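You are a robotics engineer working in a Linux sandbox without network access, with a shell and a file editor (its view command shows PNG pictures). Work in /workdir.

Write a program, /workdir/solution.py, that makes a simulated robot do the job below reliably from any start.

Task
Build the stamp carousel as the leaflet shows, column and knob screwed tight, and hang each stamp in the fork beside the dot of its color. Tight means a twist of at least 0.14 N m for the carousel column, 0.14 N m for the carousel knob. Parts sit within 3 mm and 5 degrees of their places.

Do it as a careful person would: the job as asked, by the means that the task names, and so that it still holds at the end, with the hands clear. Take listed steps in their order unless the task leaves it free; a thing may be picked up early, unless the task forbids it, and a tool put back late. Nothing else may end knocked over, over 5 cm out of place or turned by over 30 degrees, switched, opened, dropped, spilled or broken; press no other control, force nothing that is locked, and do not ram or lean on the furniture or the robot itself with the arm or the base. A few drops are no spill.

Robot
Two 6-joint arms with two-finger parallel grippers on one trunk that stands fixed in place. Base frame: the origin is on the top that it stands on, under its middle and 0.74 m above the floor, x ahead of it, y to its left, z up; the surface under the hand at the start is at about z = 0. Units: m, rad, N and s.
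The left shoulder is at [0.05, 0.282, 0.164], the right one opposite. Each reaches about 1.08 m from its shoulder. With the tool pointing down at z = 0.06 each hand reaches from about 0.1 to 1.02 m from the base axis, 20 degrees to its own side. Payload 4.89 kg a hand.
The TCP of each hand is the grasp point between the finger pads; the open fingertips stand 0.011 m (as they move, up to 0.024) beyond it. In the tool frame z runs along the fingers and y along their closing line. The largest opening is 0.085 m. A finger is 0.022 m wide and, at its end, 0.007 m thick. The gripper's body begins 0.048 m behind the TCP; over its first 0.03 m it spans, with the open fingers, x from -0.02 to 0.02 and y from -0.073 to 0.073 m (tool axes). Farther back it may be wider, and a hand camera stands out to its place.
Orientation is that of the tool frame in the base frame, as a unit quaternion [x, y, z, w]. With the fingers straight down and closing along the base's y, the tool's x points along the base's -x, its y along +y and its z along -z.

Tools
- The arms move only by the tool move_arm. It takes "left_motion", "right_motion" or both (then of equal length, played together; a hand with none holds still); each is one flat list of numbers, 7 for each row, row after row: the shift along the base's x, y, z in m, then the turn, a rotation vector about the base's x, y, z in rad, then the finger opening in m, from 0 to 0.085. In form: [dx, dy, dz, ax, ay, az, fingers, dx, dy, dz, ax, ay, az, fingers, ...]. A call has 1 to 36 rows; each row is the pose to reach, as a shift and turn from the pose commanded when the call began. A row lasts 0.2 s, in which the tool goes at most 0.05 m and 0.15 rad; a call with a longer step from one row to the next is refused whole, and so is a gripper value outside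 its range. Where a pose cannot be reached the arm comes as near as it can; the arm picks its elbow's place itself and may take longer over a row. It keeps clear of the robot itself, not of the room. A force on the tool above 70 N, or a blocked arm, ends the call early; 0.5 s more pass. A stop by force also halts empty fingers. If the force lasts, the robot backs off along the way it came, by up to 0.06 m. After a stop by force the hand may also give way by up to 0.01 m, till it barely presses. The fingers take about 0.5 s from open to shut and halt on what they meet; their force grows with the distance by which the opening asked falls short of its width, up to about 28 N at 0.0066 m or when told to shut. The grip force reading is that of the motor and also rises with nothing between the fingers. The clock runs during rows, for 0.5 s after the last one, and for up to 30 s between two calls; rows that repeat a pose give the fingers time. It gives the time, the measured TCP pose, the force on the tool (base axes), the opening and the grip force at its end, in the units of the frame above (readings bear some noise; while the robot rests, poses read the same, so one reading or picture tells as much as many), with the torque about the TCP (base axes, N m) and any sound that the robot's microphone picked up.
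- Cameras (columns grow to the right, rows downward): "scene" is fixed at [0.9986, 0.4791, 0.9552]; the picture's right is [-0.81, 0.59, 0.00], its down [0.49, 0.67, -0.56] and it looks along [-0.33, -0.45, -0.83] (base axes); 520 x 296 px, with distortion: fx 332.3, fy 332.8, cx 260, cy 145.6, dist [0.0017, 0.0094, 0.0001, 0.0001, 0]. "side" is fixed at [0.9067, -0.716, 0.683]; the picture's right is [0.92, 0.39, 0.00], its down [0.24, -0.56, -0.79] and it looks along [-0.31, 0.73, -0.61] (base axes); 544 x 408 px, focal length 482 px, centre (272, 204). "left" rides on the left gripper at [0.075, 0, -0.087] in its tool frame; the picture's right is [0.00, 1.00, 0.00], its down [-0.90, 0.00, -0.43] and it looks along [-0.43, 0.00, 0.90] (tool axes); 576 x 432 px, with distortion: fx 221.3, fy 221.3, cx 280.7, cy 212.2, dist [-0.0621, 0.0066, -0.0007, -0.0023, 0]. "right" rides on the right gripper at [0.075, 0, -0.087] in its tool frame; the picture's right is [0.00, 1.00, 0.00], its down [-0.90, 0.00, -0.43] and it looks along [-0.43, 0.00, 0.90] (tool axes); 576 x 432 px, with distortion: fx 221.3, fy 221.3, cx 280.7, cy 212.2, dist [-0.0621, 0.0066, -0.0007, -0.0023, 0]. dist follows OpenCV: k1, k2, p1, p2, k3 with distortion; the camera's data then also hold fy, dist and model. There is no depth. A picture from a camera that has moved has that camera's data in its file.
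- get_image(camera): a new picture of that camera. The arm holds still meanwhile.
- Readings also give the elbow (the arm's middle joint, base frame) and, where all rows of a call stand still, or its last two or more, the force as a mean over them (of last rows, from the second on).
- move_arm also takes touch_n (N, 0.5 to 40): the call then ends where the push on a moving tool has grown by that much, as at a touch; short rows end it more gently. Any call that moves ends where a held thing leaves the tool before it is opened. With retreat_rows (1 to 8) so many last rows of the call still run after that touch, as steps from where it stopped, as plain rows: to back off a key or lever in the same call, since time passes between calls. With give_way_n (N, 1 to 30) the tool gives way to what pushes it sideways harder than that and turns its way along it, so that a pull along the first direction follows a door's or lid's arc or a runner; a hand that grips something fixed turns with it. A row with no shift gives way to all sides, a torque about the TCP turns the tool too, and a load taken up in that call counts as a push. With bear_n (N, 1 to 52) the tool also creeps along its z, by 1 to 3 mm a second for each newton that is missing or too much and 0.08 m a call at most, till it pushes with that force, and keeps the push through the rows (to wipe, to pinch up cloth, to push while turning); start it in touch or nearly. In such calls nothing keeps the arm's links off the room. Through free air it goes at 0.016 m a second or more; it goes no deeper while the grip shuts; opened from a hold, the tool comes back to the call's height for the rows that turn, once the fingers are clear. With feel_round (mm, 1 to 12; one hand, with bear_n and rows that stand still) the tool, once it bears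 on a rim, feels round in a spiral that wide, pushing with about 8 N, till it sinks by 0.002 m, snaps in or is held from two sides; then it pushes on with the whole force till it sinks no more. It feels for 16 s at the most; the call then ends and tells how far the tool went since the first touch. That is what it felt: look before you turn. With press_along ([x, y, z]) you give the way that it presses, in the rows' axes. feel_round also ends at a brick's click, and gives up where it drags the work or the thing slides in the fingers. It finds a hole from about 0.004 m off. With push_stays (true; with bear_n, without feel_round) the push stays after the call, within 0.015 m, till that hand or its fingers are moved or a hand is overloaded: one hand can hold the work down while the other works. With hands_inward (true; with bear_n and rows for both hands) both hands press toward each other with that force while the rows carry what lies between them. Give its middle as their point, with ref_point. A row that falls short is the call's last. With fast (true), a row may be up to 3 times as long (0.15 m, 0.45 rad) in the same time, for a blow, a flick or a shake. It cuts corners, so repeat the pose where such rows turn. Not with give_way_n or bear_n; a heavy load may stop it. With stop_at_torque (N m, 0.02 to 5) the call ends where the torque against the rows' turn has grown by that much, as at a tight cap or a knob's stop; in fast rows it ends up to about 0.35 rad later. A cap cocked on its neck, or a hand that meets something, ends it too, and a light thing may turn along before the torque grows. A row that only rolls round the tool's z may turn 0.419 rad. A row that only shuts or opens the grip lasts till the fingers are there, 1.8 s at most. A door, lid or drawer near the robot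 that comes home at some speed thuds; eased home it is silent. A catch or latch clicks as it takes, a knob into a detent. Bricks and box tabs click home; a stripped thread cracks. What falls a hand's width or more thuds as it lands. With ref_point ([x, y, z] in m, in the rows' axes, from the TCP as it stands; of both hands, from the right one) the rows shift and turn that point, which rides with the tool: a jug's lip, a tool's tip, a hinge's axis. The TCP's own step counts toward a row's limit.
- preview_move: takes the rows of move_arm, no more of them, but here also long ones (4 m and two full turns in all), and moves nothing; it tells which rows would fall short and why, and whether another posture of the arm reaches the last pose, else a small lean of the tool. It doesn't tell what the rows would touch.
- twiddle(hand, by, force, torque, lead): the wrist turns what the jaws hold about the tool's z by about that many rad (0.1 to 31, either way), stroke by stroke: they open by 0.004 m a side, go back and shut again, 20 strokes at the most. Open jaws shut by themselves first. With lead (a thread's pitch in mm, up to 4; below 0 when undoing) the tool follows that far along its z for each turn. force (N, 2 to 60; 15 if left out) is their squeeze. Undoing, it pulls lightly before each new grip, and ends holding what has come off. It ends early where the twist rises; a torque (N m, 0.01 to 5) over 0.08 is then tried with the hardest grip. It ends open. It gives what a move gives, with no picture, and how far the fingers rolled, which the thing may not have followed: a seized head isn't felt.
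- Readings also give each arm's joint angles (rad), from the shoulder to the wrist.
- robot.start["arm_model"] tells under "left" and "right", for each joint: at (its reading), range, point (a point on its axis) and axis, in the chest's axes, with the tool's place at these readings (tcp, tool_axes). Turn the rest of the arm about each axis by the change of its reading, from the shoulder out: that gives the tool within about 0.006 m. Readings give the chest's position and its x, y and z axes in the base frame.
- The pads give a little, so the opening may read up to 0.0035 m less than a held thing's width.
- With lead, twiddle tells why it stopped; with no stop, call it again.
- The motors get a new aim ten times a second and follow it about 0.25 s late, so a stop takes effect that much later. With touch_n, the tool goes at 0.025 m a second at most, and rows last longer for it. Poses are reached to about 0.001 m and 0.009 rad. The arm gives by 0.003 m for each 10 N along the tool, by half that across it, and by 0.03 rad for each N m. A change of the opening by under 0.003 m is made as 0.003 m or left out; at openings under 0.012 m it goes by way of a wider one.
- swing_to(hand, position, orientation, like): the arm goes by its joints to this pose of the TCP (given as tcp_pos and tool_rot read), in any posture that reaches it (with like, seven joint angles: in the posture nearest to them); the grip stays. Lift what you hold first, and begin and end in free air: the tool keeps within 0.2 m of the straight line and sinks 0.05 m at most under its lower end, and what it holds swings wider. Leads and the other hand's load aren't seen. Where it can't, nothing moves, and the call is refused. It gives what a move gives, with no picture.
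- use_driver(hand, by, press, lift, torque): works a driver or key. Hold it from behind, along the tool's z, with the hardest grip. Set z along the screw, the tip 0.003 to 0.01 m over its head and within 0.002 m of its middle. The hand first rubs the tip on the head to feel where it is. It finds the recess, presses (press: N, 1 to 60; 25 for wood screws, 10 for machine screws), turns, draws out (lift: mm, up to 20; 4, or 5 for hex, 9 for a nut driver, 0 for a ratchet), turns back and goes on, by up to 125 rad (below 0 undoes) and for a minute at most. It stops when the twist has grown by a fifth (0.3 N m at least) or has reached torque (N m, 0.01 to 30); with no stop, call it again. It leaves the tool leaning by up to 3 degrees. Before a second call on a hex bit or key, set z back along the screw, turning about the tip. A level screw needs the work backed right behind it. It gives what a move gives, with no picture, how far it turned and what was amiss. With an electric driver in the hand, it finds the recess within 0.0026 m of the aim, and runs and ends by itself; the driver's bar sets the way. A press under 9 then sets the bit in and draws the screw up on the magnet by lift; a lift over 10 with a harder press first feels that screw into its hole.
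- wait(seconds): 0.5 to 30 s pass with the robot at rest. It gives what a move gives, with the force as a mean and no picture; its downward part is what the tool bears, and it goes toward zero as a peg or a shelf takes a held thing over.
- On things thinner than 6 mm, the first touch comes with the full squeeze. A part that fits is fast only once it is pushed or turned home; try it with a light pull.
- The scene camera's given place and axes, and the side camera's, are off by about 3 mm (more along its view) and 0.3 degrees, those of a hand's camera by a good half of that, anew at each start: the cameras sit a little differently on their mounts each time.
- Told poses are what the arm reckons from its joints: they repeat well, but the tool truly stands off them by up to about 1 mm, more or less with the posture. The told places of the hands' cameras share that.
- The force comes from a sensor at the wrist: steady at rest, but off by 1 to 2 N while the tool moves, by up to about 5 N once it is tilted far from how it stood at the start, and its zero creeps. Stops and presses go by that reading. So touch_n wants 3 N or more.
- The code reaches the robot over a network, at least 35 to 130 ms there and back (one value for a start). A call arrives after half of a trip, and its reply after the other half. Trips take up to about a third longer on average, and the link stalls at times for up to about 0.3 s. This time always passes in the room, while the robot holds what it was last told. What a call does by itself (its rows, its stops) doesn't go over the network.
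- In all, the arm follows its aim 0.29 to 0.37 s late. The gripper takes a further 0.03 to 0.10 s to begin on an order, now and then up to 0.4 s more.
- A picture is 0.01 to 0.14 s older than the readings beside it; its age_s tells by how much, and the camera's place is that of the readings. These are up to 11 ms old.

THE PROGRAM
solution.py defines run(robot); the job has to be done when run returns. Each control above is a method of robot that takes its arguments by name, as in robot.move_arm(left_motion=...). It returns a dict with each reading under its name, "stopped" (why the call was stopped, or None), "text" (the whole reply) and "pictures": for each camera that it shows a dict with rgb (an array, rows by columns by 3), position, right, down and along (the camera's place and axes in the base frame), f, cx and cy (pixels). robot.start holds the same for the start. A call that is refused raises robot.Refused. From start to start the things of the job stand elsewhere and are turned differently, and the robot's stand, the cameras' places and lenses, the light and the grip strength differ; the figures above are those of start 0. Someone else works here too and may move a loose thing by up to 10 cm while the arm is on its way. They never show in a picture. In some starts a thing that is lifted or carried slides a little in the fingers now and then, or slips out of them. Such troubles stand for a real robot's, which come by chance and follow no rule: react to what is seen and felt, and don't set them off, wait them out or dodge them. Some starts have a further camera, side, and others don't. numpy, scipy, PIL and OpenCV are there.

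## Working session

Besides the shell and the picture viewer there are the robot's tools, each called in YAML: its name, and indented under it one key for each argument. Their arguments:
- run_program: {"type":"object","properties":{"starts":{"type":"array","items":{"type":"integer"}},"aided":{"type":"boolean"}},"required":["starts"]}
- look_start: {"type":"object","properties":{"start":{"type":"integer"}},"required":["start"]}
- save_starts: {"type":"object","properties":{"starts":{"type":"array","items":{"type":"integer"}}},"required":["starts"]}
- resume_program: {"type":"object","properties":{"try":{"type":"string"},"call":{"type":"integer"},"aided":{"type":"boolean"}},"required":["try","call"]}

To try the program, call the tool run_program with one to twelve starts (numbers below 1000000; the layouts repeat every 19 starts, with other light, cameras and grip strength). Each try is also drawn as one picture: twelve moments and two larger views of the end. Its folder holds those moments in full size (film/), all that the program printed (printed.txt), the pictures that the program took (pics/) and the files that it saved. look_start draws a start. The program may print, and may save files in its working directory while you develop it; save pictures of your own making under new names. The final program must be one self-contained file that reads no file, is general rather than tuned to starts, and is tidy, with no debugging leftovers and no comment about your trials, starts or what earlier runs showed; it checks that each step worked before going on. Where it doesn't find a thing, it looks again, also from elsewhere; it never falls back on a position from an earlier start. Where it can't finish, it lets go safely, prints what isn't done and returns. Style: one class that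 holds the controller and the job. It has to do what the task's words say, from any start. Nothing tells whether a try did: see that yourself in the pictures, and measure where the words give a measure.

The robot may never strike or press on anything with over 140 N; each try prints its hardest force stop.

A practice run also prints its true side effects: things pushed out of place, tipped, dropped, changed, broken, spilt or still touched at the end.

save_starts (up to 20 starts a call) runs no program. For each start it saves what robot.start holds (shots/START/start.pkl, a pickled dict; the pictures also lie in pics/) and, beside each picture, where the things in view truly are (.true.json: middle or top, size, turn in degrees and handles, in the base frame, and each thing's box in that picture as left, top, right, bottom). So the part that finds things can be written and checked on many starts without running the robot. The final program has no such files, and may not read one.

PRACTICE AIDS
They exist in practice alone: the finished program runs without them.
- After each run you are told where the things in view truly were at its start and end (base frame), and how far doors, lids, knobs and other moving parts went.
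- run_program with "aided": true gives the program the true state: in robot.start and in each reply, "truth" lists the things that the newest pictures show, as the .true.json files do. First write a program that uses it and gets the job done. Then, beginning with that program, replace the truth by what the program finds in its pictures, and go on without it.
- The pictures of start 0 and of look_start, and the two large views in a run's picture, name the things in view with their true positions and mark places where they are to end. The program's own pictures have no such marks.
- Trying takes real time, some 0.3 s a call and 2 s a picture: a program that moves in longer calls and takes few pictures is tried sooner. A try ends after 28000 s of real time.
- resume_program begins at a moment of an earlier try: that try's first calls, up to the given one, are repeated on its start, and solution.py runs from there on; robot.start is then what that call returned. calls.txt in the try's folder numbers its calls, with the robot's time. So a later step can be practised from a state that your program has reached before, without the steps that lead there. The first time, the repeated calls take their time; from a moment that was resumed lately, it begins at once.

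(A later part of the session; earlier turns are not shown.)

```bash
cd /workdir && cat src/30_motion* src/35_looking*
```

```text
    # ------------------------------------------------------------------ the arms and the room round them

    @staticmethod
    def fingertip(opening):
        """How far the fingertips stand beyond the TCP."""
        return np.sqrt(0.0575 ** 2 - (opening / 2 - 0.0055) ** 2) - 0.033

    @staticmethod
    def tool_poses(stances):
        stances = np.asarray(stances, float)
        flat = stances.reshape(-1, 6)
        poses = np.tile(np.eye(4), (len(flat), 1, 1))
        poses[:, :3, :3] = Rotation.from_euler("ZYX", flat[:, 3:]).as_matrix() * (-1, 1, -1)
        poses[:, :3, 3] = flat[:, :3]
        return poses.reshape(stances.shape[:-1] + (4, 4))

    def stances(self, hand, tools):
        """Tool poses as stances, with the yaw wound as the wrist's roll has to take it."""
        flat = np.reshape(tools, (-1, 4, 4))
        angles = Rotation.from_matrix(flat[:, :3, :3] * (-1, 1, -1)).as_euler("ZYX")
        wound = self.arm(hand, flat).wound
        angles[:, 0] = wound + self.wrap(angles[:, 0] - wound)
        return np.c_[flat[:, :3, 3], angles].reshape(np.shape(tools)[:-2] + (6,))

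    def raised(self, poses, height):
        return self.pose(height * UP) @ poses

    def tool(self, hand):
        return self.pose(self.state[hand + "_tcp_pos"], Rotation.from_quat(self.state[hand + "_tool_rot"]).as_rotvec())

    def opening(self, hand):
        return float(np.clip(self.state[hand + "_opening"], 0, WIDE_OPEN))

    @staticmethod
    def shoulder(hand):
        return np.array(SHOULDER) * (1, 1 if hand == "left" else -1, 1)

    def arm(self, hand, tools):
        """Inverse kinematics, elbow up: spheres along the links, and whether each pose is in reach."""
        side = 1 if hand == "right" else -1
        shoulder = self.shoulder(hand)
        along = tools[:, :3, 2]
        wrist = tools[:, :3, 3] - 0.242 * along
        span = np.linalg.norm((wrist - shoulder)[:, :2], axis=1)
        swing = self.bearing(wrist - shoulder) - side * np.arcsin(0.134 / np.maximum(span, 0.134))
        ahead = self.heading(swing)
        inward = side * np.cross(UP, ahead)
        pitch_axis = side * self.unit(np.cross(along, inward))
        middle_wrist = wrist - 0.1 * pitch_axis
        first_wrist = middle_wrist - 0.127 * inward
        forward, height = ((first_wrist - shoulder) * ahead).sum(1), first_wrist[:, 2] - shoulder[2]
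        stretch = np.hypot(forward, height)
        lift = np.arctan2(height, forward) + np.arccos(np.clip((0.425 ** 2 - 0.392 ** 2 + stretch ** 2) / (0.85 * stretch), -1, 1))
        elbow = shoulder + 0.425 * (np.cos(lift)[:, None] * ahead + np.sin(lift)[:, None] * UP)
        roll = np.arctan2(-(tools[:, :3, 1] * pitch_axis).sum(1), -(tools[:, :3, 0] * pitch_axis).sum(1))
        links = ((shoulder + 0.038 * inward, shoulder + 0.158 * inward, 0.06, 4),
                 (shoulder + 0.138 * inward, elbow + 0.138 * inward, 0.052, 16),
                 (elbow + 0.138 * inward, elbow, 0.06, 3), (elbow, first_wrist, 0.047, 10),
                 (first_wrist - 0.03 * inward, middle_wrist, 0.05, 4), (middle_wrist - 0.04 * pitch_axis, wrist, 0.05, 4),
                 (wrist - 0.04 * along, wrist + 0.08 * along, 0.05, 4))
        return SimpleNamespace(
            centres=np.concatenate([np.linspace(a, b, count, axis=1) for a, b, _, count in links], 1),
            radii=np.concatenate([np.full(count, radius) for _, _, radius, count in links]), wound=swing + roll,
            in_reach=(span > 0.17) & (stretch > 0.15) & (stretch < 0.79) & (lift < 170 * DEG) & (abs(roll) < 2.97))

    def hand_spheres(self, opening):
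        """Rows of (x, y, z, radius) in the tool frame: the finger pads, their links, the palm and the camera."""
        inner, tip = opening / 2, self.fingertip(opening)
        pads = [(sx * x, sy * (inner + y), tip - back, radius) for sx in (-1, 1) for sy in (-1, 1)
                for x, y, back, radius in ((0.007, 0.004, 0.004, 0.005), (0.005, 0.005, 0.016, 0.008), (0.005, 0.007, 0.03, 0.009))]
        links = [(0, sy * y, z, radius) for sy in (-1, 1)
                 for y, z, radius in ((inner + 0.01, tip - 0.045, 0.017), (inner + 0.022, tip - 0.054, 0.018), (0.045, -0.072, 0.026))]
        body = [(0, 0, -0.08, 0.036), (0, 0, -0.115, 0.046), (0.075, 0, -0.098, 0.034), (0.045, 0, -0.125, 0.03)]
        return np.array(pads + links + body)

    def spheres(self, hand, tools, opening):
        """Spheres that cover an arm and its hand at each of these poses, from the shoulder out."""
        arm, hand_rows = self.arm(hand, tools), self.hand_spheres(opening)[::-1]
        centres = np.einsum("nij,kj->nki", tools[:, :3, :3], hand_rows[:, :3]) + tools[:, None, :3, 3]
        return np.concatenate([arm.centres, centres], 1), np.r_[arm.radii, hand_rows[:, 3]], arm.in_reach

    @staticmethod
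    def apart(centres, radii, other_centres, other_radii):
        """The least gap between two sets of spheres, pose by pose."""
        squares = (centres ** 2).sum(-1)[:, :, None] + (other_centres ** 2).sum(-1)[:, None] - 2 * centres @ other_centres.swapaxes(1, 2)
        return (np.sqrt(np.maximum(squares, 0)) - radii[:, None] - other_radii).min((1, 2))

    def between_arms(self, hand, tools, others):
        """The gap between an arm, at each of these tool poses, and the other arm at all of those."""
        centres, radii, _ = self.spheres(HANDS[hand == "left"], others, WIDE_OPEN)
        return self.apart(*self.spheres(hand, tools, WIDE_OPEN)[:2], centres.reshape(1, -1, 3), np.tile(radii, len(others)))

    def clearance(self, hand, tools, opening, ignore=()):
        """The gap, up to 0.04 m, that an arm and its load leave at each pose; -1 out of reach."""
        flat = np.reshape(tools, (-1, 4, 4))
        centres, radii, in_reach = self.spheres(hand, flat, opening)
        upper_arm, forearm, wrist_and_hand, all_but_pads = slice(20), slice(20, None), slice(37, None), slice(-12)
        stand = self.distances("stand", np.eye(4), centres[:, forearm].reshape(-1, 3)).reshape(len(flat), -1) - radii[forearm]
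        beside = np.linalg.norm((centres - self.shoulder(HANDS[hand == "left"]))[..., :2], axis=-1) - radii - 0.19
        gaps = np.min([
            np.minimum((centres[..., 2] - radii)[:, all_but_pads].min(1) - TRAY_FLOOR, 0.04), stand.min(1), beside.min(1),
            self.apart(centres[:, upper_arm], radii[upper_arm], centres[:, wrist_and_hand], radii[wrist_and_hand]) - 0.01], 0)
        if self.held and hand == self.holder:
            load = self.apply(self.grip, self.shapes[self.things[self.held].kind].hull)
            centres = np.concatenate([centres, np.einsum("nij,kj->nki", flat[:, :3, :3], load) + flat[:, None, :3, 3]], 1)
            radii = np.r_[radii, np.full(len(load), 0.002)]
        for name, thing in self.things.items():
            if name == self.held or name in ignore:
                continue
            shape = self.shapes[thing.kind]
            local = (centres - thing.pose[:3, 3]) @ thing.pose[:3, :3] - shape.middle
            which, sphere = np.nonzero((abs(local) - shape.extent).max(-1) < radii + 0.04)
            if len(which):
                np.minimum.at(gaps, which, self.distances(thing.kind, thing.pose, centres[which, sphere]) - radii[sphere])
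        return np.where(in_reach, gaps, -1).reshape(np.shape(tools)[:-2])

    # ------------------------------------------------------------------ moving

    @staticmethod
    def steps(start, goal, step, turn):
        """Evenly spaced stances after a start, up to a goal."""
        count = max(np.linalg.norm((goal - start)[:3]) / step, abs(goal - start)[3:].sum() / turn, 1)
        return np.linspace(start, goal, int(np.ceil(count)) + 1)[1:]

    def command(self, hand, shifts, **options):
        """Moves a hand by these rows of shifts and turns. Tells whether it went on to the end."""
        rows = np.c_[shifts, np.full(len(shifts), self.fingers[hand])]
        self.state = self.robot.move_arm(**{hand + "_motion": rows.ravel().tolist()}, **options)
        if self.held and hand == self.holder:
            name, part = self.held, self.things[self.held]
            part.pose = self.tool(hand) @ self.grip
            if self.opening(hand) < GRIPS[part.kind][0] / 3:
                self.held = None
                self.fallen.add(name)
                raise RuntimeError(f"the {self.title(name)} slipped out of the fingers")
        return not self.state["stopped"]

    def glide(self, hand, goal, step=0.04, **options):
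        """Moves the tool straight to a pose. Tells whether it got there."""
        tools = self.tool_poses(self.steps(*self.stances(hand, [self.tool(hand), goal]), step, 0.13))
        while len(tools):
            start = self.tool(hand)
            turns = Rotation.from_matrix(tools[:, :3, :3] @ start[:3, :3].T).as_rotvec()
            count = min(34, np.argmax(np.r_[np.linalg.norm(turns, axis=1) > 2.8, True]))
            rows = np.c_[tools[:count, :3, 3] - start[:3, 3], turns[:count]]
            tools = tools[count:]
            if not self.command(hand, rows if len(tools) else np.vstack([rows, rows[-1], rows[-1]]), **options):
                return False
        return self.mismatch(self.tool(hand), goal)[0] < 0.004

    def creep(self, hand, goal, step=0.004, touch=5):
        """Like glide, but slow, and stops at a touch."""
        return self.glide(hand, goal, step, touch_n=touch)

    def leg_cost(self, hand, start, end, opening, least, alone):
        """What a straight leg costs on top of its length: for passing close by things, and for going across low down."""
        tools = self.tool_poses(self.steps(start, end, 0.012, 0.1))
        gaps = self.clearance(hand, tools, opening)
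        if not alone:
            gaps = np.minimum(gaps, self.between_arms(hand, tools, self.tool(HANDS[hand == "left"])[None]) - 0.015)
        lowest = tools[:, 2, 3] - (0.07 if self.held and hand == self.holder else 0.02)
        skimming = np.linalg.norm((end - start)[:2]) * np.maximum(0.13 - lowest, 0).mean()
        return np.maximum(0.02 - gaps, 0).sum() + 100 * skimming if gaps.min() > least else np.inf

    def route(self, hand, goal, opening, alone=False):
        """The corners of a short and roomy way to a pose, or None; if `alone`, as if the other arm were away."""
        start, end = self.stances(hand, [self.tool(hand), goal])
        least = np.clip(self.clearance(hand, np.array([self.tool(hand), goal]), opening).min() - 0.003, -0.03, 0.004)
        corners = [stance + np.r_[rise * UP, 0, 0, 0] for rise in (0, 0.04, 0.08, 0.13, 0.2) for stance in (start, end)]
        shoulder = self.shoulder(hand)[:2]
        for share, inward, height in itertools.product((0, 0.5, 1), (0, 0.25, 0.45, -0.2), (0.24, 0.4)):
            between = start + share * (end - start)
            corners.append(np.r_[between[:2] + inward * (shoulder - between[:2]), height, np.clip(between[3], -2, 2), 0, 0])
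        corners = np.array(corners)
        spans = abs(corners[:, None] - corners)
        costs = np.linalg.norm(spans[..., :3], axis=-1) + 0.1 * spans[..., 3:].sum(-1) + 0.05
        blocked = 2 + np.flatnonzero(self.clearance(hand, self.tool_poses(corners[2:]), opening) <= least)
        costs[blocked], checked = np.inf, set()
        while True:
            _, before = dijkstra(costs, indices=0, return_predecessors=True)
            way = [1]
            while way[0] > 0:
                way.insert(0, before[way[0]])
            if way[0] < 0:
                return None
            fresh = set(zip(way, way[1:])) - checked
            if not fresh:
                return self.tool_poses(corners[way[1:]])
            for a, b in fresh:
                costs[a, b] += self.leg_cost(hand, corners[a], corners[b], opening, least, alone)
            checked |= fresh

    def follow(self, hand, goal, opening):
        """Takes a hand through free air to a pose, if there is a way. Empty fingers then take the opening."""
        corners = self.route(hand, goal, max(self.opening(hand), opening or 0))
        if corners is None:
            return False
        for corner in corners:
            if not self.glide(hand, corner, 0.03 if self.held else 0.04):
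                raise RuntimeError(f"the {hand} hand was held up on its way")
        if opening and abs(self.opening(hand) - opening) > 0.003:
            self.set_fingers(hand, opening)
        return True

    def park(self, hand, others):
        """Takes a hand to where it is out of the way of the other one, which is to pass these tool poses."""
        side = 1 if hand == "left" else -1
        tools = self.tool_poses([(*(self.shoulder(hand) * (1, 1, 0) + reach * self.heading(side * angle * DEG) + height * UP), 0, 0, 0)
                                 for angle in range(-45, 31, 5) for reach in (0.3, 0.4, 0.5, 0.6, 0.7) for height in (0.36, 0.55)])
        distance = np.minimum(self.between_arms(hand, tools, others), 0.2)
        merit = distance + 0.05 * side * tools[:, 1, 3] - 0.2 * tools[:, 2, 3] + 30 * np.minimum(self.clearance(hand, tools, WIDE_OPEN), 0.012)
        if any(self.follow(hand, tool, WIDE_OPEN) for tool in tools[np.argsort(-merit)[:8]]):
            self.parked.add(hand)

    def make_way(self, hand, goal):
        """Has the other hand parked, well clear of this one's way to a pose and on down."""
        other = HANDS[hand == "left"]
        corners = self.route(hand, goal, self.opening(hand), alone=True)
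        if corners is None:
            return
        corners = self.stances(hand, [self.tool(hand), *corners, self.raised(goal, -0.1)])
        way = self.tool_poses(np.vstack([corners[0], *(self.steps(a, b, 0.1, 1) for a, b in zip(corners, corners[1:]))]))
        if other not in self.parked or self.between_arms(other, self.tool(other)[None], way)[0] < 0.04:
            self.park(other, way)
        self.parked.discard(hand)

    def travel(self, hand, goal, opening=None):
        self.make_way(hand, goal)
        if not self.follow(hand, goal, opening):
            raise RuntimeError(f"the {hand} hand has no free way")

    def set_fingers(self, hand, opening):
        self.fingers[hand] = opening
        self.command(hand, np.zeros((3, 6)))

    # ------------------------------------------------------------------ looking

    def viewpoints(self, hand, point, azimuth, distance):
        """Tool poses, the best first, from which the hand's camera sees a point while it looks along an azimuth."""
        options = np.array(list(itertools.product(
            np.array([0, -15, 15, -35, 35, -60, 60, 180]) * DEG, np.array([0, -15, 20, 45]) * DEG, (0, -0.5, 0.5), (1, 1.25, 1.6))))
        turn, tilt, aside, farther = options.T
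        tools = self.tool_poses(np.c_[np.zeros((len(options), 3)), azimuth + turn, tilt, np.zeros(len(options))])
        sight = self.unit(np.c_[np.full(len(options), -0.42), aside, np.ones(len(options))])
        tools[:, :3, 3] = point - np.einsum("nij,nj->ni", tools[:, :3, :3], CAMERA + sight * (distance * farther)[:, None])
        wanted = self.unit(0.42 * self.heading(azimuth) - UP)
        astray = np.linalg.norm(np.einsum("nij,nj->ni", tools[:, :3, :3], sight) - wanted, axis=1)
        gaps = self.clearance(hand, tools, WIDE_OPEN)
        cost = 2 * astray + 0.5 * abs(tilt) + 0.5 * abs(aside) + farther - 40 * np.minimum(gaps, 0.025)
        order = np.argsort(cost)
        return tools[order][gaps[order] > 0.006]

    def view_of(self, hand, point, azimuth, distance):
        """A view of a point along about this azimuth, or None where the hand can't get one."""
        for tool in self.viewpoints(hand, point, azimuth, distance)[:4]:
            self.make_way(hand, tool)
            if self.follow(hand, tool, WIDE_OPEN):
                return self.photograph(hand)
        return None

    def look_round(self, hand, point, azimuth, count, distance):
        """Views of a point from evenly spaced sides, taken in the order that winds the wrist least."""
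        yaw = self.stances(hand, self.tool(hand))[3]
        azimuths = np.sort(self.wrap(azimuth + np.arange(count) * 2 * np.pi / count))
        azimuths = azimuths if abs(azimuths[0] - yaw) < abs(azimuths[-1] - yaw) else azimuths[::-1]
        views = [self.view_of(hand, point, angle, distance) for angle in azimuths]
        return [view for view in views if view]

    def nearest_hand(self, point):
        """The hand that gets the better look at a point."""
        counts = [len(self.viewpoints(hand, point, 0.0, 0.3)) for hand in HANDS]
        own = int(point[1] < 0)
        return HANDS[own if 2 * counts[own] >= counts[1 - own] else 1 - own]

    def locate(self, hand, name):
        """Takes a close look at a thing from opposite sides; where it isn't there, looks for it further afield."""
        thing = self.things[name]
        for _ in range(3):
            before = self.middle(name)
            across = self.bearing(thing.pose[:3, 1] if self.upright(name) else thing.pose[:3, 2] @ [[0, 1, 0], [-1, 0, 0], [0, 0, 1]])
            azimuth = across if thing.kind == "stamp" or not self.upright(name) else 90 * DEG
            views = self.look_round(hand, before, azimuth, 2, 0.23)
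            self.track_others(name, views)
            if not views or not self.track(name, views):
                self.seek(name)
            elif np.linalg.norm(self.middle(name) - before) < 0.02:
                self.fallen.discard(name)
                if thing.kind != "stamp" or name in self.mounted or not self.upright(name) or self.turn_to_label(name, views):
                    return views
        raise RuntimeError(f"the {self.title(name)} can't be made out")

    def seek(self, name):
        """Looks for a lost thing from higher up: round its last place, and then all over the work place."""
        last = self.middle(name) * (1, 1, 0)
        if name not in ("foot", *self.mounted):
            self.fallen.add(name)
        places = [last, *(last + 0.2 * self.heading(np.arange(4) * 90 * DEG))]
        for place in places + [self.middle(tray) for tray in ("first tray", "second tray") if tray in self.things]:
            views = self.look_round(self.nearest_hand(place), place, 45 * DEG, 4 if place is last else 2, 0.32)
            self.track_others(name, views)
            found = views and self.search(name, self.things[name].kind, views, place, 0.22)
            if found and name == self.anchor():
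                self.track(name, views)
                return
            if found:
                self.things[name].pose = found[0][1]
                return
        raise RuntimeError(f"the {self.title(name)} is nowhere to be seen")

    # ------------------------------------------------------------------ the survey

    def overview(self):
        """Views of the whole work place: the hands look down and back from high over where they stand."""
        views = [self.photograph("scene")]
        for hand in HANDS:
            wrist = np.r_[self.tool(hand)[:2, 3], 0.62]
            for tilt in (40 * DEG, 0):
                goal = self.tool_poses((0, 0, 0, 0, tilt, 0))
                goal[:3, 3] = wrist + 0.242 * goal[:3, 2]
                self.glide(hand, self.raised(self.tool(hand), max(0, 0.378 - self.tool(hand)[2, 3])))
                self.glide(hand, goal)
                views.append(self.photograph(hand))
        return views

    def register(self, names, kind, regions, reach):
        """Gives the missing ones of these names to the best fits in the regions, each a centre and its views."""
        missing = [name for name in names if name not in self.things]
        if not missing:
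            return
        found = [row for centre, views in regions if views for row in self.search(None, kind, views, centre, reach, 6 + len(missing))]
        for _, pose in sorted(found, key=lambda row: -row[0]):
            middle = self.apply(pose, self.shapes[kind].middle)
            twin = any(np.linalg.norm(middle - self.middle(name)) < self.shapes[kind].extent[:2].min() * 1.8
                       for name in names if name in self.things)
            if missing and not twin and not self.overlaps(None, kind, pose):
                self.things[missing.pop(0)] = SimpleNamespace(kind=kind, pose=pose)

    def survey(self):
        """Finds all things of the job, and how the cameras sit on the hands."""
        whole = [((0.35, 0), self.overview())]
        self.register(["leaflet"], "leaflet", whole, 0.45)
        self.register(["first tray", "second tray"], "tray", whole, 0.5)
        self.register(["foot"], "foot", whole, 0.5)
        for place in itertools.product((0.5, 0.3), (0, 0.3, -0.3), [0]):
            if "foot" not in self.things:
                views = self.look_round(self.nearest_hand(np.array(place)), np.array(place), 90 * DEG, 2, 0.4)
                self.register(["foot"], "foot", [(place, views)], 0.25)
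        if "foot" not in self.things:
            raise RuntimeError("the foot is nowhere to be seen")
        for hand in HANDS[::-1]:
            self.calibrate_on_foot(hand)
        self.find_parts()

    def calibrate_on_foot(self, hand):
        for _ in range(3):
            far = self.look_round(hand, self.middle("foot"), 0.0, 3, 0.34)
            if not far or not self.track("foot", far[-1:]):
                self.seek("foot")
                continue
            views = far + self.look_round(hand, self.middle("foot"), 45 * DEG, 4, 0.24)
            foot = self.things["foot"]
            fits = [self.fit("foot", "foot", foot.pose, [view], self.spread("foot", foot.pose), 0.008) for view in views]
            if min(score for _, score in fits) > 0.3 and max(self.mismatch(pose, foot.pose)[0] for pose, _ in fits) < 0.012:
                return self.calibrate(hand, views)
        raise RuntimeError("the foot can't be made out")

    def find_parts(self):
        """Looks over the trays for the parts, and over the table round them while any is missing."""
        trays = [self.middle(name) * (1, 1, 0) for name in ("first tray", "second tray") if name in self.things]
        rounds = [sorted(trays, key=lambda place: -place[1])]
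        rounds += [[place] for place in self.middle("foot") * (1, 1, 0) + 0.33 * self.heading(np.array([90, -90, 130, 50, -130, -50]) * DEG)]
        seen = []
        for places in rounds:
            regions = [(place, self.look_round(self.nearest_hand(place), place, 45 * DEG, 4, 0.34)) for place in places]
            seen += [view for _, views in regions for view in views]
            for names, kind in ((["wheel"], "wheel"), (FORKS, "stamp"), (["column"], "column"), (["knob"], "knob")):
                self.register(names, kind, regions, 0.28)
            missing = [name for name in (*SEATS, *FORKS) if name not in self.things]
            if not missing:
                return self.sort_stamps(seen)
        raise RuntimeError(f"{len(missing)} of the parts are nowhere to be seen")
```

```bash
cd /workdir && cat src/40_handling* src/50_job* src/90_tail*; cat dev/hooks.py
```

```text
    # ------------------------------------------------------------------ taking and putting down

    def grasps(self, name, leans):
        """Tool poses that take a part with the hand leaning by these angles, and a cost for each."""
        part = self.things[name]
        width, heights = GRIPS[part.kind]
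        tip, upright = self.fingertip(width), self.upright(name)
        axis = UP if upright else part.pose[:3, 2]
        yaws = self.bearing(part.pose[:3, 1]) + np.arange(24) * 15 * DEG if upright else self.bearing(axis) + np.array([0, np.pi])
        tools, costs = [], []
        for yaw, lean, (rank, height) in itertools.product(yaws, np.array(leans) * DEG, enumerate(heights[:1] if upright else heights)):
            tool = self.tool_poses((0, 0, 0, yaw, lean, 0))
            corners = self.apply(tool, [(-0.011, 0, tip), (0.011, 0, tip)])
            on_axis = self.apply(tool, (-0.009 * np.clip(lean / (35 * DEG), -1, 1) if upright else 0, 0, tip))
            beyond = ((on_axis - corners) @ axis).max() if upright else 0
            tool[:3, 3] = self.apply(part.pose, (0, 0, height + beyond)) - on_axis
            tool[2, 3] += 0 if upright else np.clip(self.ground(tool[:3, 3]) + 0.0025 - tool[2, 3] - corners[:, 2].min(), -0.006, 0.003)
            tools.append(tool)
            costs.append(0.1 * rank + (abs(lean) if upright else 0))
        return np.array(tools), np.array(costs)

    def room(self, hand, name, tools, ignore=()):
        """The gap that the hand leaves as it comes down to each of these poses and shuts on a part, or lets go of it."""
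        width, ignore = GRIPS[self.things[name].kind][0], (name, *ignore)
        way = np.array([self.raised(tools, height) for height in (0, 0.012, 0.03, 0.06, 0.1)])
        return np.minimum(self.clearance(hand, way, width + 0.014, ignore).min(0), self.clearance(hand, tools, width, ignore))

    def plan(self, name, hands, leans, goals, ignore=()):
        """The roomiest way to take a part and bring it to one of the goals, or None."""
        grasps, costs = self.grasps(name, leans)
        grips = np.linalg.inv(grasps) @ self.things[name].pose
        if name in FORKS and len(goals) == 1:
            costs = costs + 0.3 * (1 - grips[:, 0, 1])
        best = None
        for hand in hands:
            gaps = self.room(hand, name, grasps)
            far = np.linalg.norm(self.middle(name) - self.shoulder(hand))
            cost = costs + far + 0.008 / np.clip(gaps, 0.001, 0.012)
            for index in [index for index in np.argsort(cost) if gaps[index] > 0.001][:12]:
                if best and cost[index] + 0.008 / 0.012 >= best.cost:
                    break
                places = goals @ np.linalg.inv(grips[index])
                place_gaps = self.room(hand, name, places, ignore)
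                winding = abs(self.stances(hand, places)[:, 3] - self.stances(hand, grasps[index])[3])
                total = np.where(place_gaps > 0.001, cost[index] + 0.008 / np.clip(place_gaps, 0.001, 0.012) + 0.01 * winding, np.inf)
                if total.min() < (best.cost if best else np.inf):
                    best = SimpleNamespace(cost=total.min(), hand=hand, grasp=grasps[index], goal=goals[total.argmin()])
        return best

    def free_spots(self, name):
        """Poses of a part stood clear of all else, on the level among the things of the job."""
        corners = [self.apply(thing.pose, self.shapes[thing.kind].hull) for thing in self.things.values() if thing.kind in ("tray", "foot")]
        table = cv2.convexHull(np.vstack(corners)[:, :2].astype(np.float32))
        shape = self.shapes[self.things[name].kind]
        footprint = shape.extent[:2].max() if self.upright(name) else shape.radius
        spots = self.middle("foot") * (1, 1, 0) + [(x, y, 0) for x, y in itertools.product(np.arange(-0.4, 0.4, 0.015), repeat=2)]
        spots = spots[[cv2.pointPolygonTest(table, (x, y), True) > footprint for x, y, _ in spots]]
        spots[:, 2] = [self.ground(spot) for spot in spots]
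        gaps = np.full(len(spots), 0.06)
        for other, thing in self.things.items():
            if other != name:
                gap = np.min([self.distances(thing.kind, thing.pose, spots + z * UP) for z in (0.004, 0.05, 0.09)], 0) - footprint
                gaps = np.minimum(gaps, np.where(gap > 0.01, 0.06, gap) if thing.kind == "tray" else gap)
        spots = spots[np.argsort(0.05 * np.linalg.norm(spots - self.middle(name), axis=1) - gaps)[:(gaps > 0.01).sum()]]
        chosen, above = [], self.raised(self.spins(4) @ self.tool_poses(np.zeros(6)), GRIPS[self.things[name].kind][1][0] + 0.024)
        while len(spots) and len(chosen) < 6:
            reachable = max(self.room(hand, name, self.pose(spots[0]) @ above).max() for hand in HANDS) > 0.01
            chosen += [spots[0]] * int(reachable)
            spots = spots[np.linalg.norm(spots - spots[0], axis=1) > (0.05 if reachable else 0.025)]
        if not chosen:
            raise RuntimeError(f"there is no free spot for the {self.title(name)}")
        return np.array([self.pose(spot) @ spin for spot in chosen for spin in self.spins(8)])

    def plan_clearing(self, name, hands):
        """A way to stand a part on a free spot, or else to lay it there so that it can be stood up next."""
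        spots, part = self.free_spots(name), self.things[name]
        if self.upright(name):
            return self.plan(name, hands, (0, 15, -15, 30, -30, 45), spots)
        plan = self.plan(name, hands, (45, 38, 52), spots)
        if plan:
            return plan
        lying = spots @ self.pose(-self.middle(name) * (1, 1, 0) - self.ground(self.middle(name)) * UP)
        grasps, _ = self.grasps(name, (45,))
        following = lying[:, None] @ grasps[grasps[:, :3, 2] @ part.pose[:3, 2] < 0]
        gaps = np.max([self.room(hand, name, following).max(1) for hand in HANDS], 0)
        return self.plan(name, hands, (0, 20, -20, 40), lying[gaps >= min(gaps.max(), 0.008)] @ part.pose)

    def fetch(self, name, goals, ignore=()):
        """Takes up a part, with the hand straight above it, so that it can be brought to one of the goals.

        A part that lies, or that the hand can't come straight down on, is first stood on a free spot.
        Gives the goal that was chosen.
        """
        def make_plan(hands):
            direct = self.plan(name, hands, (0,), goals(), ignore) if self.upright(name) else None
            return direct, direct or self.plan_clearing(name, hands)

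        for _ in range(6):
            plan = None if name in self.fallen else make_plan(HANDS)[1]
            hand = plan.hand if plan else self.nearest_hand(self.middle(name))
            self.locate(hand, name)
            direct, plan = make_plan(HANDS)
            if plan is None:
                self.make_room(name)
            elif plan.hand == hand and self.take(hand, name, plan.grasp):
                if direct:
                    return plan.goal
                self.put_down(plan.goal)
        raise RuntimeError(f"the {self.title(name)} can't be taken")

    def make_room(self, name):
        """Moves the nearest loose part away from one that the hand can't get at."""
        loose = [other for other in (*SEATS, *FORKS) if other != name and other not in self.mounted]
        for other in sorted(loose, key=lambda other: np.linalg.norm(self.middle(other) - self.middle(name)))[:2]:
            plan = self.plan_clearing(other, HANDS)
            if plan:
                self.locate(plan.hand, other)
                plan = self.plan_clearing(other, [plan.hand])
            if plan and self.take(plan.hand, other, plan.grasp):
                return self.put_down(plan.goal)
        raise RuntimeError(f"the hands can't get at the {self.title(name)}")

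    def take(self, hand, name, grasp, lift=0.05):
        """Grips a part and lifts it. Gives False, with the hand above it, if it isn't where it was seen."""
        part = self.things[name]
        width = GRIPS[part.kind][0]
        top = self.apply(part.pose, self.shapes[part.kind].hull)[:, 2].max()
        self.travel(hand, self.raised(grasp, top + 0.045 - grasp[2, 3]), width + 0.014)
        views = [self.photograph(hand)]
        pose, score = self.fit(name, part.kind, part.pose, views, self.spread(part.kind, part.pose))
        if score < GOOD_FIT[part.kind] / 2 or np.linalg.norm(self.apply(pose, self.shapes[part.kind].middle) - self.middle(name)) > 0.004:
            return False
        if not self.creep(hand, grasp):
            raise RuntimeError(f"the fingers met something on their way to the {self.title(name)}")
        self.set_fingers(hand, 0)
        if abs(self.opening(hand) - width) > 0.004:
            self.set_fingers(hand, width + 0.014)
            raise RuntimeError(f"the fingers missed the {self.title(name)}")
        grip = np.linalg.inv(self.tool(hand)) @ part.pose
        self.grip = self.pose((0, -self.apply(grip, GRIPS[part.kind][1][0] * UP)[1], 0)) @ grip
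        self.held, self.holder = name, hand
        self.glide(hand, self.raised(self.tool(hand), lift), 0.01)
        return True

    def check_grip(self, view):
        """Corrects, from a view of the holding hand, how the part sits in the fingers."""
        part, tool = self.things[self.held], self.tool(self.holder)
        pose, score = self.fit(self.held, part.kind, part.pose, [view], (0.001, 0.0003, 0.001, 0.003, 0.01, 0.05), 0.003, tool[:3, :3])
        if score < GOOD_FIT[part.kind] or self.mismatch(pose, part.pose)[0] > 0.0015:
            guesses = [tool @ self.pose((x, 0, z)) @ self.grip for x in (-0.005, 0, 0.005) for z in (-0.004, 0.002, 0.008)]
            fits = [self.fit(self.held, part.kind, guess, [view], (0.004, 0.0003, 0.004, 0.003, 0.1, 0.1), 0.004, tool[:3, :3]) for guess in guesses]
            pose, score = max([(pose, score + 0.03), *fits], key=lambda row: row[1])
        if score > GOOD_FIT[part.kind] * 0.75:
            part.pose, self.grip = pose, np.linalg.inv(tool) @ pose

    def holding_at(self, pose):
        """The tool pose that brings the held part to a pose."""
        return pose @ np.linalg.inv(self.grip)

    def let_go(self, margin=0.014):
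        """Opens the fingers round the held part."""
        hand, width = self.holder, GRIPS[self.things[self.held].kind][0]
        self.held = None
        self.set_fingers(hand, width + margin)

    def withdraw(self, hand, height):
        """Takes the empty hand straight up till its TCP is at this height."""
        self.glide(hand, self.raised(self.tool(hand), max(0.0, height - self.tool(hand)[2, 3])), 0.012)

    def put_down(self, goal):
        """Sets the held part on the table or a tray, and lets go of it."""
        hand, name = self.holder, self.held
        self.travel(hand, self.holding_at(self.raised(goal, 0.04)))
        view = self.photograph(hand)
        self.check_grip(view)
        self.track_others(name, [view])
        if self.clearance(hand, self.holding_at(self.raised(goal, 0.008)), self.opening(hand)) < -0.001:
            raise RuntimeError(f"the spot for the {self.title(name)} is taken")
        self.creep(hand, self.holding_at(self.raised(goal, 0.008)))
        self.creep(hand, self.holding_at(self.raised(goal, -0.008)), 0.001, 4)
        self.let_go()
        self.withdraw(hand, 0.15)

    # ------------------------------------------------------------------ the carousel

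    def on_axis(self, height):
        """The upright pose at this height over the middle of the foot."""
        return self.pose((*self.things["foot"].pose[:2, 3], height))

    def seat(self, name):
        """Slips a part over its pin on the carousel's axis, and lets go of it."""
        meets, slipped, home = SEATS[name]
        plan = self.plan(name, HANDS, (0,), self.on_axis(slipped) @ self.spins(8), ("foot", *self.mounted))
        self.locate(plan.hand if plan else self.nearest_hand(self.middle(name)), "foot")
        goal = self.fetch(name, lambda: self.on_axis(slipped) @ self.spins(8), ("foot", *self.mounted))
        hand, spin = self.holder, self.pose(turn=self.bearing(goal[:3, 0]) * UP)
        for _ in range(3):
            axis = self.on_axis(0)
            self.travel(hand, self.holding_at(self.on_axis(meets + 0.03) @ spin))
            view = self.photograph(hand)
            self.check_grip(view)
            foot = self.things["foot"].pose
            if not self.track("foot", [view]):
                raise RuntimeError("the foot isn't where it was")
            if self.mismatch(axis, self.on_axis(0))[0] < 0.004:
                self.things["foot"].pose = foot
                break
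        for offset in (0, 0, 0):
            self.glide(hand, self.holding_at(self.on_axis(meets + 0.008) @ spin), 0.01)
            self.glide(hand, self.holding_at(self.on_axis(meets + 0.003) @ spin), 0.01)
            self.creep(hand, self.holding_at(self.on_axis(slipped - 0.004) @ spin), 0.001, 4)
            if self.things[name].pose[2, 3] > slipped + 0.001:
                self.command(hand, np.zeros((2, 6)), bear_n=8, feel_round=4)
                self.creep(hand, self.raised(self.tool(hand), slipped - 0.002 - self.things[name].pose[2, 3]), 0.001, 4)
            if self.things[name].pose[2, 3] < slipped + 0.0013:
                self.let_go(0.010)
                self.mounted.append(name)
                return hand
        raise RuntimeError(f"the {name} doesn't slip on")

    def screw_in(self, hand, name):
        """Turns a part that sits on its thread till it stops."""
        part = self.things[name]
        width, heights = GRIPS[name]
        upright = self.tool_poses((0, 0, 0, self.stances(hand, self.tool(hand))[3], 0, 0))
        self.glide(hand, self.pose(self.apply(part.pose, heights[0] * UP) + self.fingertip(width) * UP) @ upright, 0.004)
        for _ in range(5):
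            self.state = self.robot.twiddle(hand=hand, by=18, force=20, torque=0.1, lead=THREAD_PITCH[name])
            self.fingers[hand] = self.opening(hand)
            if "too hard" in self.state["text"] or "twist at the wrist rose" in self.state["text"]:
                part.pose = self.pose((*part.pose[:2, 3], SEATS[name][2]))
                return
        raise RuntimeError(f"the {name} doesn't screw in")

    def tighten(self, hand, name, width, height, lean):
        """Takes a screwed-in part where it is so wide, down to this height, and turns it till it is well past tight."""
        axis = self.pose(self.things[name].pose[:3, 3])
        grasp = self.tool_poses((0, 0, 0, 0, lean, 0))
        grasp[:3, 3] = height * UP - self.apply(grasp, (-0.011 * np.sign(lean), 0, self.fingertip(width)))
        grasps = axis @ self.spins(36) @ grasp
        gaps = self.room(hand, name, grasps, ("foot", *self.mounted))
        gaps = np.min([np.roll(gaps, ahead) for ahead in range(6)], 0)
        winding = abs(self.stances(hand, grasps)[:, 3] - self.stances(hand, self.tool(hand))[3])
        grasp = grasps[np.argmax(np.minimum(gaps, 0.02) - 0.001 * winding)]
        self.withdraw(hand, 0.16)
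        self.travel(hand, self.raised(grasp, 0.16 - grasp[2, 3]), width + 0.014)
        for torque in (0.23, 0.23, 0.2, 0.18):
            if not self.creep(hand, grasp):
                break
            self.set_fingers(hand, 0)
            turns = np.outer(np.arange(1, 21), (0, 0, 0, 0, 0, -2 * DEG))
            centre = (axis - self.tool(hand))[:3, 3] * (1, 1, 0)
            stopped = not self.command(hand, turns, ref_point=centre.tolist(), stop_at_torque=torque)
            self.set_fingers(hand, width + 0.014)
            if stopped:
                return self.withdraw(hand, 0.17)
        raise RuntimeError(f"the {name} doesn't get tight")

    def mount_column(self):
        hand = self.seat("column")
        self.screw_in(hand, "column")
        self.tighten(hand, "column", 0.028, 0.0025, -32 * DEG)

    def mount_wheel(self):
        self.withdraw(self.seat("wheel"), 0.17)

    def mount_knob(self):
        hand = self.seat("knob")
        self.screw_in(hand, "knob")
        self.tighten(hand, "knob", 0.030, 0.003, 0)

    # ------------------------------------------------------------------ the stamps

    def hanging(self, colour, outward=0.0, above=0.0):
        """The pose of a stamp in its fork, its label outward, or so far outward of and above that."""
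        fork = self.things["wheel"].pose @ self.spins(8)[FORKS.index(colour)]
        return self.pose(self.apply(fork, (HANGING_RADIUS + outward, 0, 0)) + (above - 0.037) * UP, (self.bearing(fork[:3, 0]) + 90 * DEG) * UP)

    def hangs_well(self, colour):
        pose, wanted = self.things[colour].pose, self.hanging(colour, -0.0005)
        distance, angle = self.mismatch(pose, wanted)
        return distance < 0.0022 and angle < 3.8 * DEG

    def hang(self, colour):
        """Slides a stamp into its fork from outside, over the lips, and lowers it."""
        self.fetch(colour, lambda: self.hanging(colour)[None], ("wheel",))
        hand = self.holder
        for above in (0.05, 0.0085):
            for _ in range(3):
                aim = self.hanging(colour, 0.038, above)
                if above > 0.01:
                    self.travel(hand, self.holding_at(aim))
                elif not self.creep(hand, self.holding_at(aim)):
                    raise RuntimeError(f"the {colour} stamp met something beside the wheel")
                view = self.photograph(hand)
                self.check_grip(view)
                if not self.track("wheel", [view]):
                    raise RuntimeError("the wheel isn't where it was")
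                if self.mismatch(aim, self.hanging(colour, 0.038, above))[0] < 0.01:
                    break
        self.glide(hand, self.holding_at(self.hanging(colour, 0.030, 0.0085)), 0.004)
        if not self.creep(hand, self.holding_at(self.hanging(colour, 0, 0.0085)), 0.002, 4):
            self.creep(hand, self.holding_at(self.hanging(colour, 0.038, 0.0085)))
            raise RuntimeError(f"the {colour} stamp doesn't slide into its fork")
        self.creep(hand, self.holding_at(self.hanging(colour, 0, -0.0005)), 0.001, 3)
        self.let_go(0.010)
        self.mounted.append(colour)
        self.withdraw(hand, 0.17)
        self.locate(hand, colour)

    # ------------------------------------------------------------------ the whole job

    @staticmethod
    def title(name):
        return name + " stamp" if name in FORKS else name

    def recover(self):
        """Brings the hands back into free air, with nothing in them."""
        if self.held:
            name, hand = self.held, self.holder
            self.creep(hand, self.raised(self.tool(hand), 0.03), touch=12)
            spots = self.free_spots(name)
            gaps = self.clearance(hand, self.holding_at(self.raised(spots, 0.02)), self.opening(hand))
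            self.put_down(spots[np.argmax(np.minimum(gaps, 0.015))])
        for hand in HANDS:
            self.withdraw(hand, 0.18)

    def persevere(self, step, *arguments):
        """Does a step, with a fresh start after each setback. Tells whether it got done."""
        for attempt in range(4):
            try:
                if attempt:
                    self.recover()
                step(*arguments)
                return True
            except (RuntimeError, self.robot.Refused) as trouble:
                print(f"Setback: {trouble}.")
        return False

    def work(self):
        steps = [(self.survey,), (self.mount_column,), (self.mount_wheel,), (self.mount_knob,)]
        steps += [(self.hang, colour) for colour in HANGING_ORDER]
        for step in steps:
            if not self.persevere(*step):
                print("Not done:", step[0].__name__, *step[1:])
                break
        for hand, other in (HANDS, HANDS[::-1]):
            if hand not in self.parked:
                self.park(hand, self.tool(other)[None])


def run(robot):
    CarouselJob(robot).work()


import pickle, time, copy, traceback
NAMES=dict(paid='red',copy='blue',draft='yellow',posted='green',entered='white',overdue='orange',filed='purple',void='black')
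def tname(n):
    w=n.split()
    return w[1] if w[0]=='carousel' else (n if w[1]=='tray' else NAMES[w[0]])
class Spy:
    def __init__(s,robot): s.r=robot; s.start=robot.start; s.Refused=robot.Refused; s.n=0; s.T={}; s.f=open('log.txt','a'); s.t=0; s.fresh={}
    def log(s,*a): print(f'[{s.n} {s.t:.0f}]',*a,file=s.f,flush=True)
    def __getattr__(s,k):
        def call(**kw):
            r=getattr(s.r,k)(**kw); s.n+=1; s.t=r.get('time',s.t)
            if k=='get_image':
                s.fresh={tname(t['name']):t for t in r.get('truth') or []}; s.T.update(s.fresh)
            o={a:b for a,b in kw.items() if 'motion' not in a and a!='ref_point'}
            if k!='get_image' and (r.get('stopped') or set(o)-{'touch_n'} or 'sound' in r['text'].lower() or 'reach' in r['text'] or 'hear' in r['text']):
                h=kw.get('hand') or ('left' if 'left_motion' in kw else 'right')
                extra=' '.join(l for l in r['text'].split('\n') if not l.startswith(('left_','right_','time','chest','truth')))
                s.log('   ',k,h[0],o,'z=%.4f'%r[h+'_tcp_pos'][2],'F',np.round(r[h+'_ft_force'],1),'Mz',r[h+'_moment'][2],'|',extra[:330])
            return r
        return call
class Dev(CarouselJob):
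    def __init__(s,robot):
        super().__init__(Spy(robot)); s.meta=[]; s.log=s.robot.log
    def photograph(s,cam):
        v=super().photograph(cam)
        m=dict(cam=cam,call=s.robot.n,tag=[f.name for f in traceback.extract_stack() if f.name in vars(CarouselJob)][1:],truth=s.robot.fresh,held=s.held,grip=s.grip,mounted=list(s.mounted),
               things={n:(t.kind,t.pose.copy()) for n,t in s.things.items()},told=v.told,camera=v.camera,focal=v.focal,centre=v.centre,dist=v.dist)
        if cam in HANDS: m.update(tool=s.tool(cam),opening=s.opening(cam))
        with open('meta.pkl','ab') as f: pickle.dump(m,f)
        return v
    def err(s,n):
        t=s.robot.fresh.get(n) or s.robot.T.get(n)
        if not t or n not in s.things: return ''
        P=s.things[n].pose; d=(s.middle(n)-t['centre'])*1000; o=f'{n} d=({d[0]:.1f},{d[1]:.1f}'
        o+=f',z{(P[2,3]-t["foot_top_z"][0])*1000:.1f})' if t['tilt']<10 else f',{d[2]:.1f})'
        if s.things[n].kind in('stamp','wheel'): o+=f' yaw{s.wrap(s.bearing(P[:3,0])-t["yaw"]*DEG)/DEG:.1f}'
        return o+f' tilt{np.degrees(np.arccos(min(1,P[2,2]))):.1f}/{t["tilt"]}'+('' if n in s.robot.fresh else ' OLD')
    def fit(s,*a,**k):
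        r=super().fit(*a,**k); s.scores=getattr(s,'scores',[])+[r[1]]; return r
    def track(s,n,v):
        s.scores=[]; b=s.middle(n); r=super().track(n,v); mv=np.linalg.norm(s.middle(n)-b)*1000
        if len(s.scores)>1 or mv>3 or not r or traceback.extract_stack()[-2].name!='track_others':
            s.log('  track',n,r,len(v),f'{s.scores[0]:.2f}',np.round(sorted(s.scores[1:])[::-1][:2],2) if s.scores[1:] else '',f'mv{mv:.1f}',s.err(n))
        return r
    def check_grip(s,v):
        s.scores=[]; g=s.grip; super().check_grip(v); D=s.grip@np.linalg.inv(g)
        s.log('  grip',np.round(s.scores[:1]+sorted(s.scores[1:])[-1:],2),((s.grip-g)[:3,3]*1000).round(1),(Rotation.from_matrix(D[:3,:3]).as_rotvec()/DEG).round(1),s.err(s.held))
    def register(s,names,*a):
        s.scores=[]; super().register(names,*a); s.log('  register',a[0],np.round(sorted(s.scores)[::-1][:len(names)+2],2))
    def calibrate(s,h,v):
        super().calibrate(h,v); e=s.mount_error[h]; s.log('  calib',h,len(v),(e[:3,3]*1000).round(1),(Rotation.from_matrix(e[:3,:3]).as_rotvec()/DEG).round(2),s.err('foot'))
    def take(s,h,n,g,*a):
        s.log('take',h,n,(s.stances(h,g)[3:5]/DEG).round(),'room',s.room(h,n,g[None])[0].round(4)); r=super().take(h,n,g,*a); s.log('  took',r,s.opening(h)); return r
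    def persevere(s,step,*a):
        def logged(*a):
            s.log('STEP',step.__name__,*a)
            try: step(*a)
            except Exception as e: s.log('SETBACK',repr(e)); raise
        r=super().persevere(logged,*a)
        if step.__name__=='survey':
            s.log('  ','; '.join(s.err(n) for n in s.things)); pickle.dump({n:(t.kind,t.pose) for n,t in s.things.items()},open('things.pkl','wb'))
        return r
for _n in ('seek','put_down','make_room','screw_in','tighten','recover'):
    def _w(_n=_n):
        def f(s,*a): s.log(_n,*[x for x in a if isinstance(x,str)]); return getattr(CarouselJob,_n)(s,*a)
        return f
    setattr(Dev,_n,_w())
def run(robot):
    j=Dev(robot); t0=time.process_time()
    try: j.work()
    except Exception: j.log(traceback.format_exc()); print(traceback.format_exc()[-300:])
    j.log('END cpu',round(time.process_time()-t0))
```

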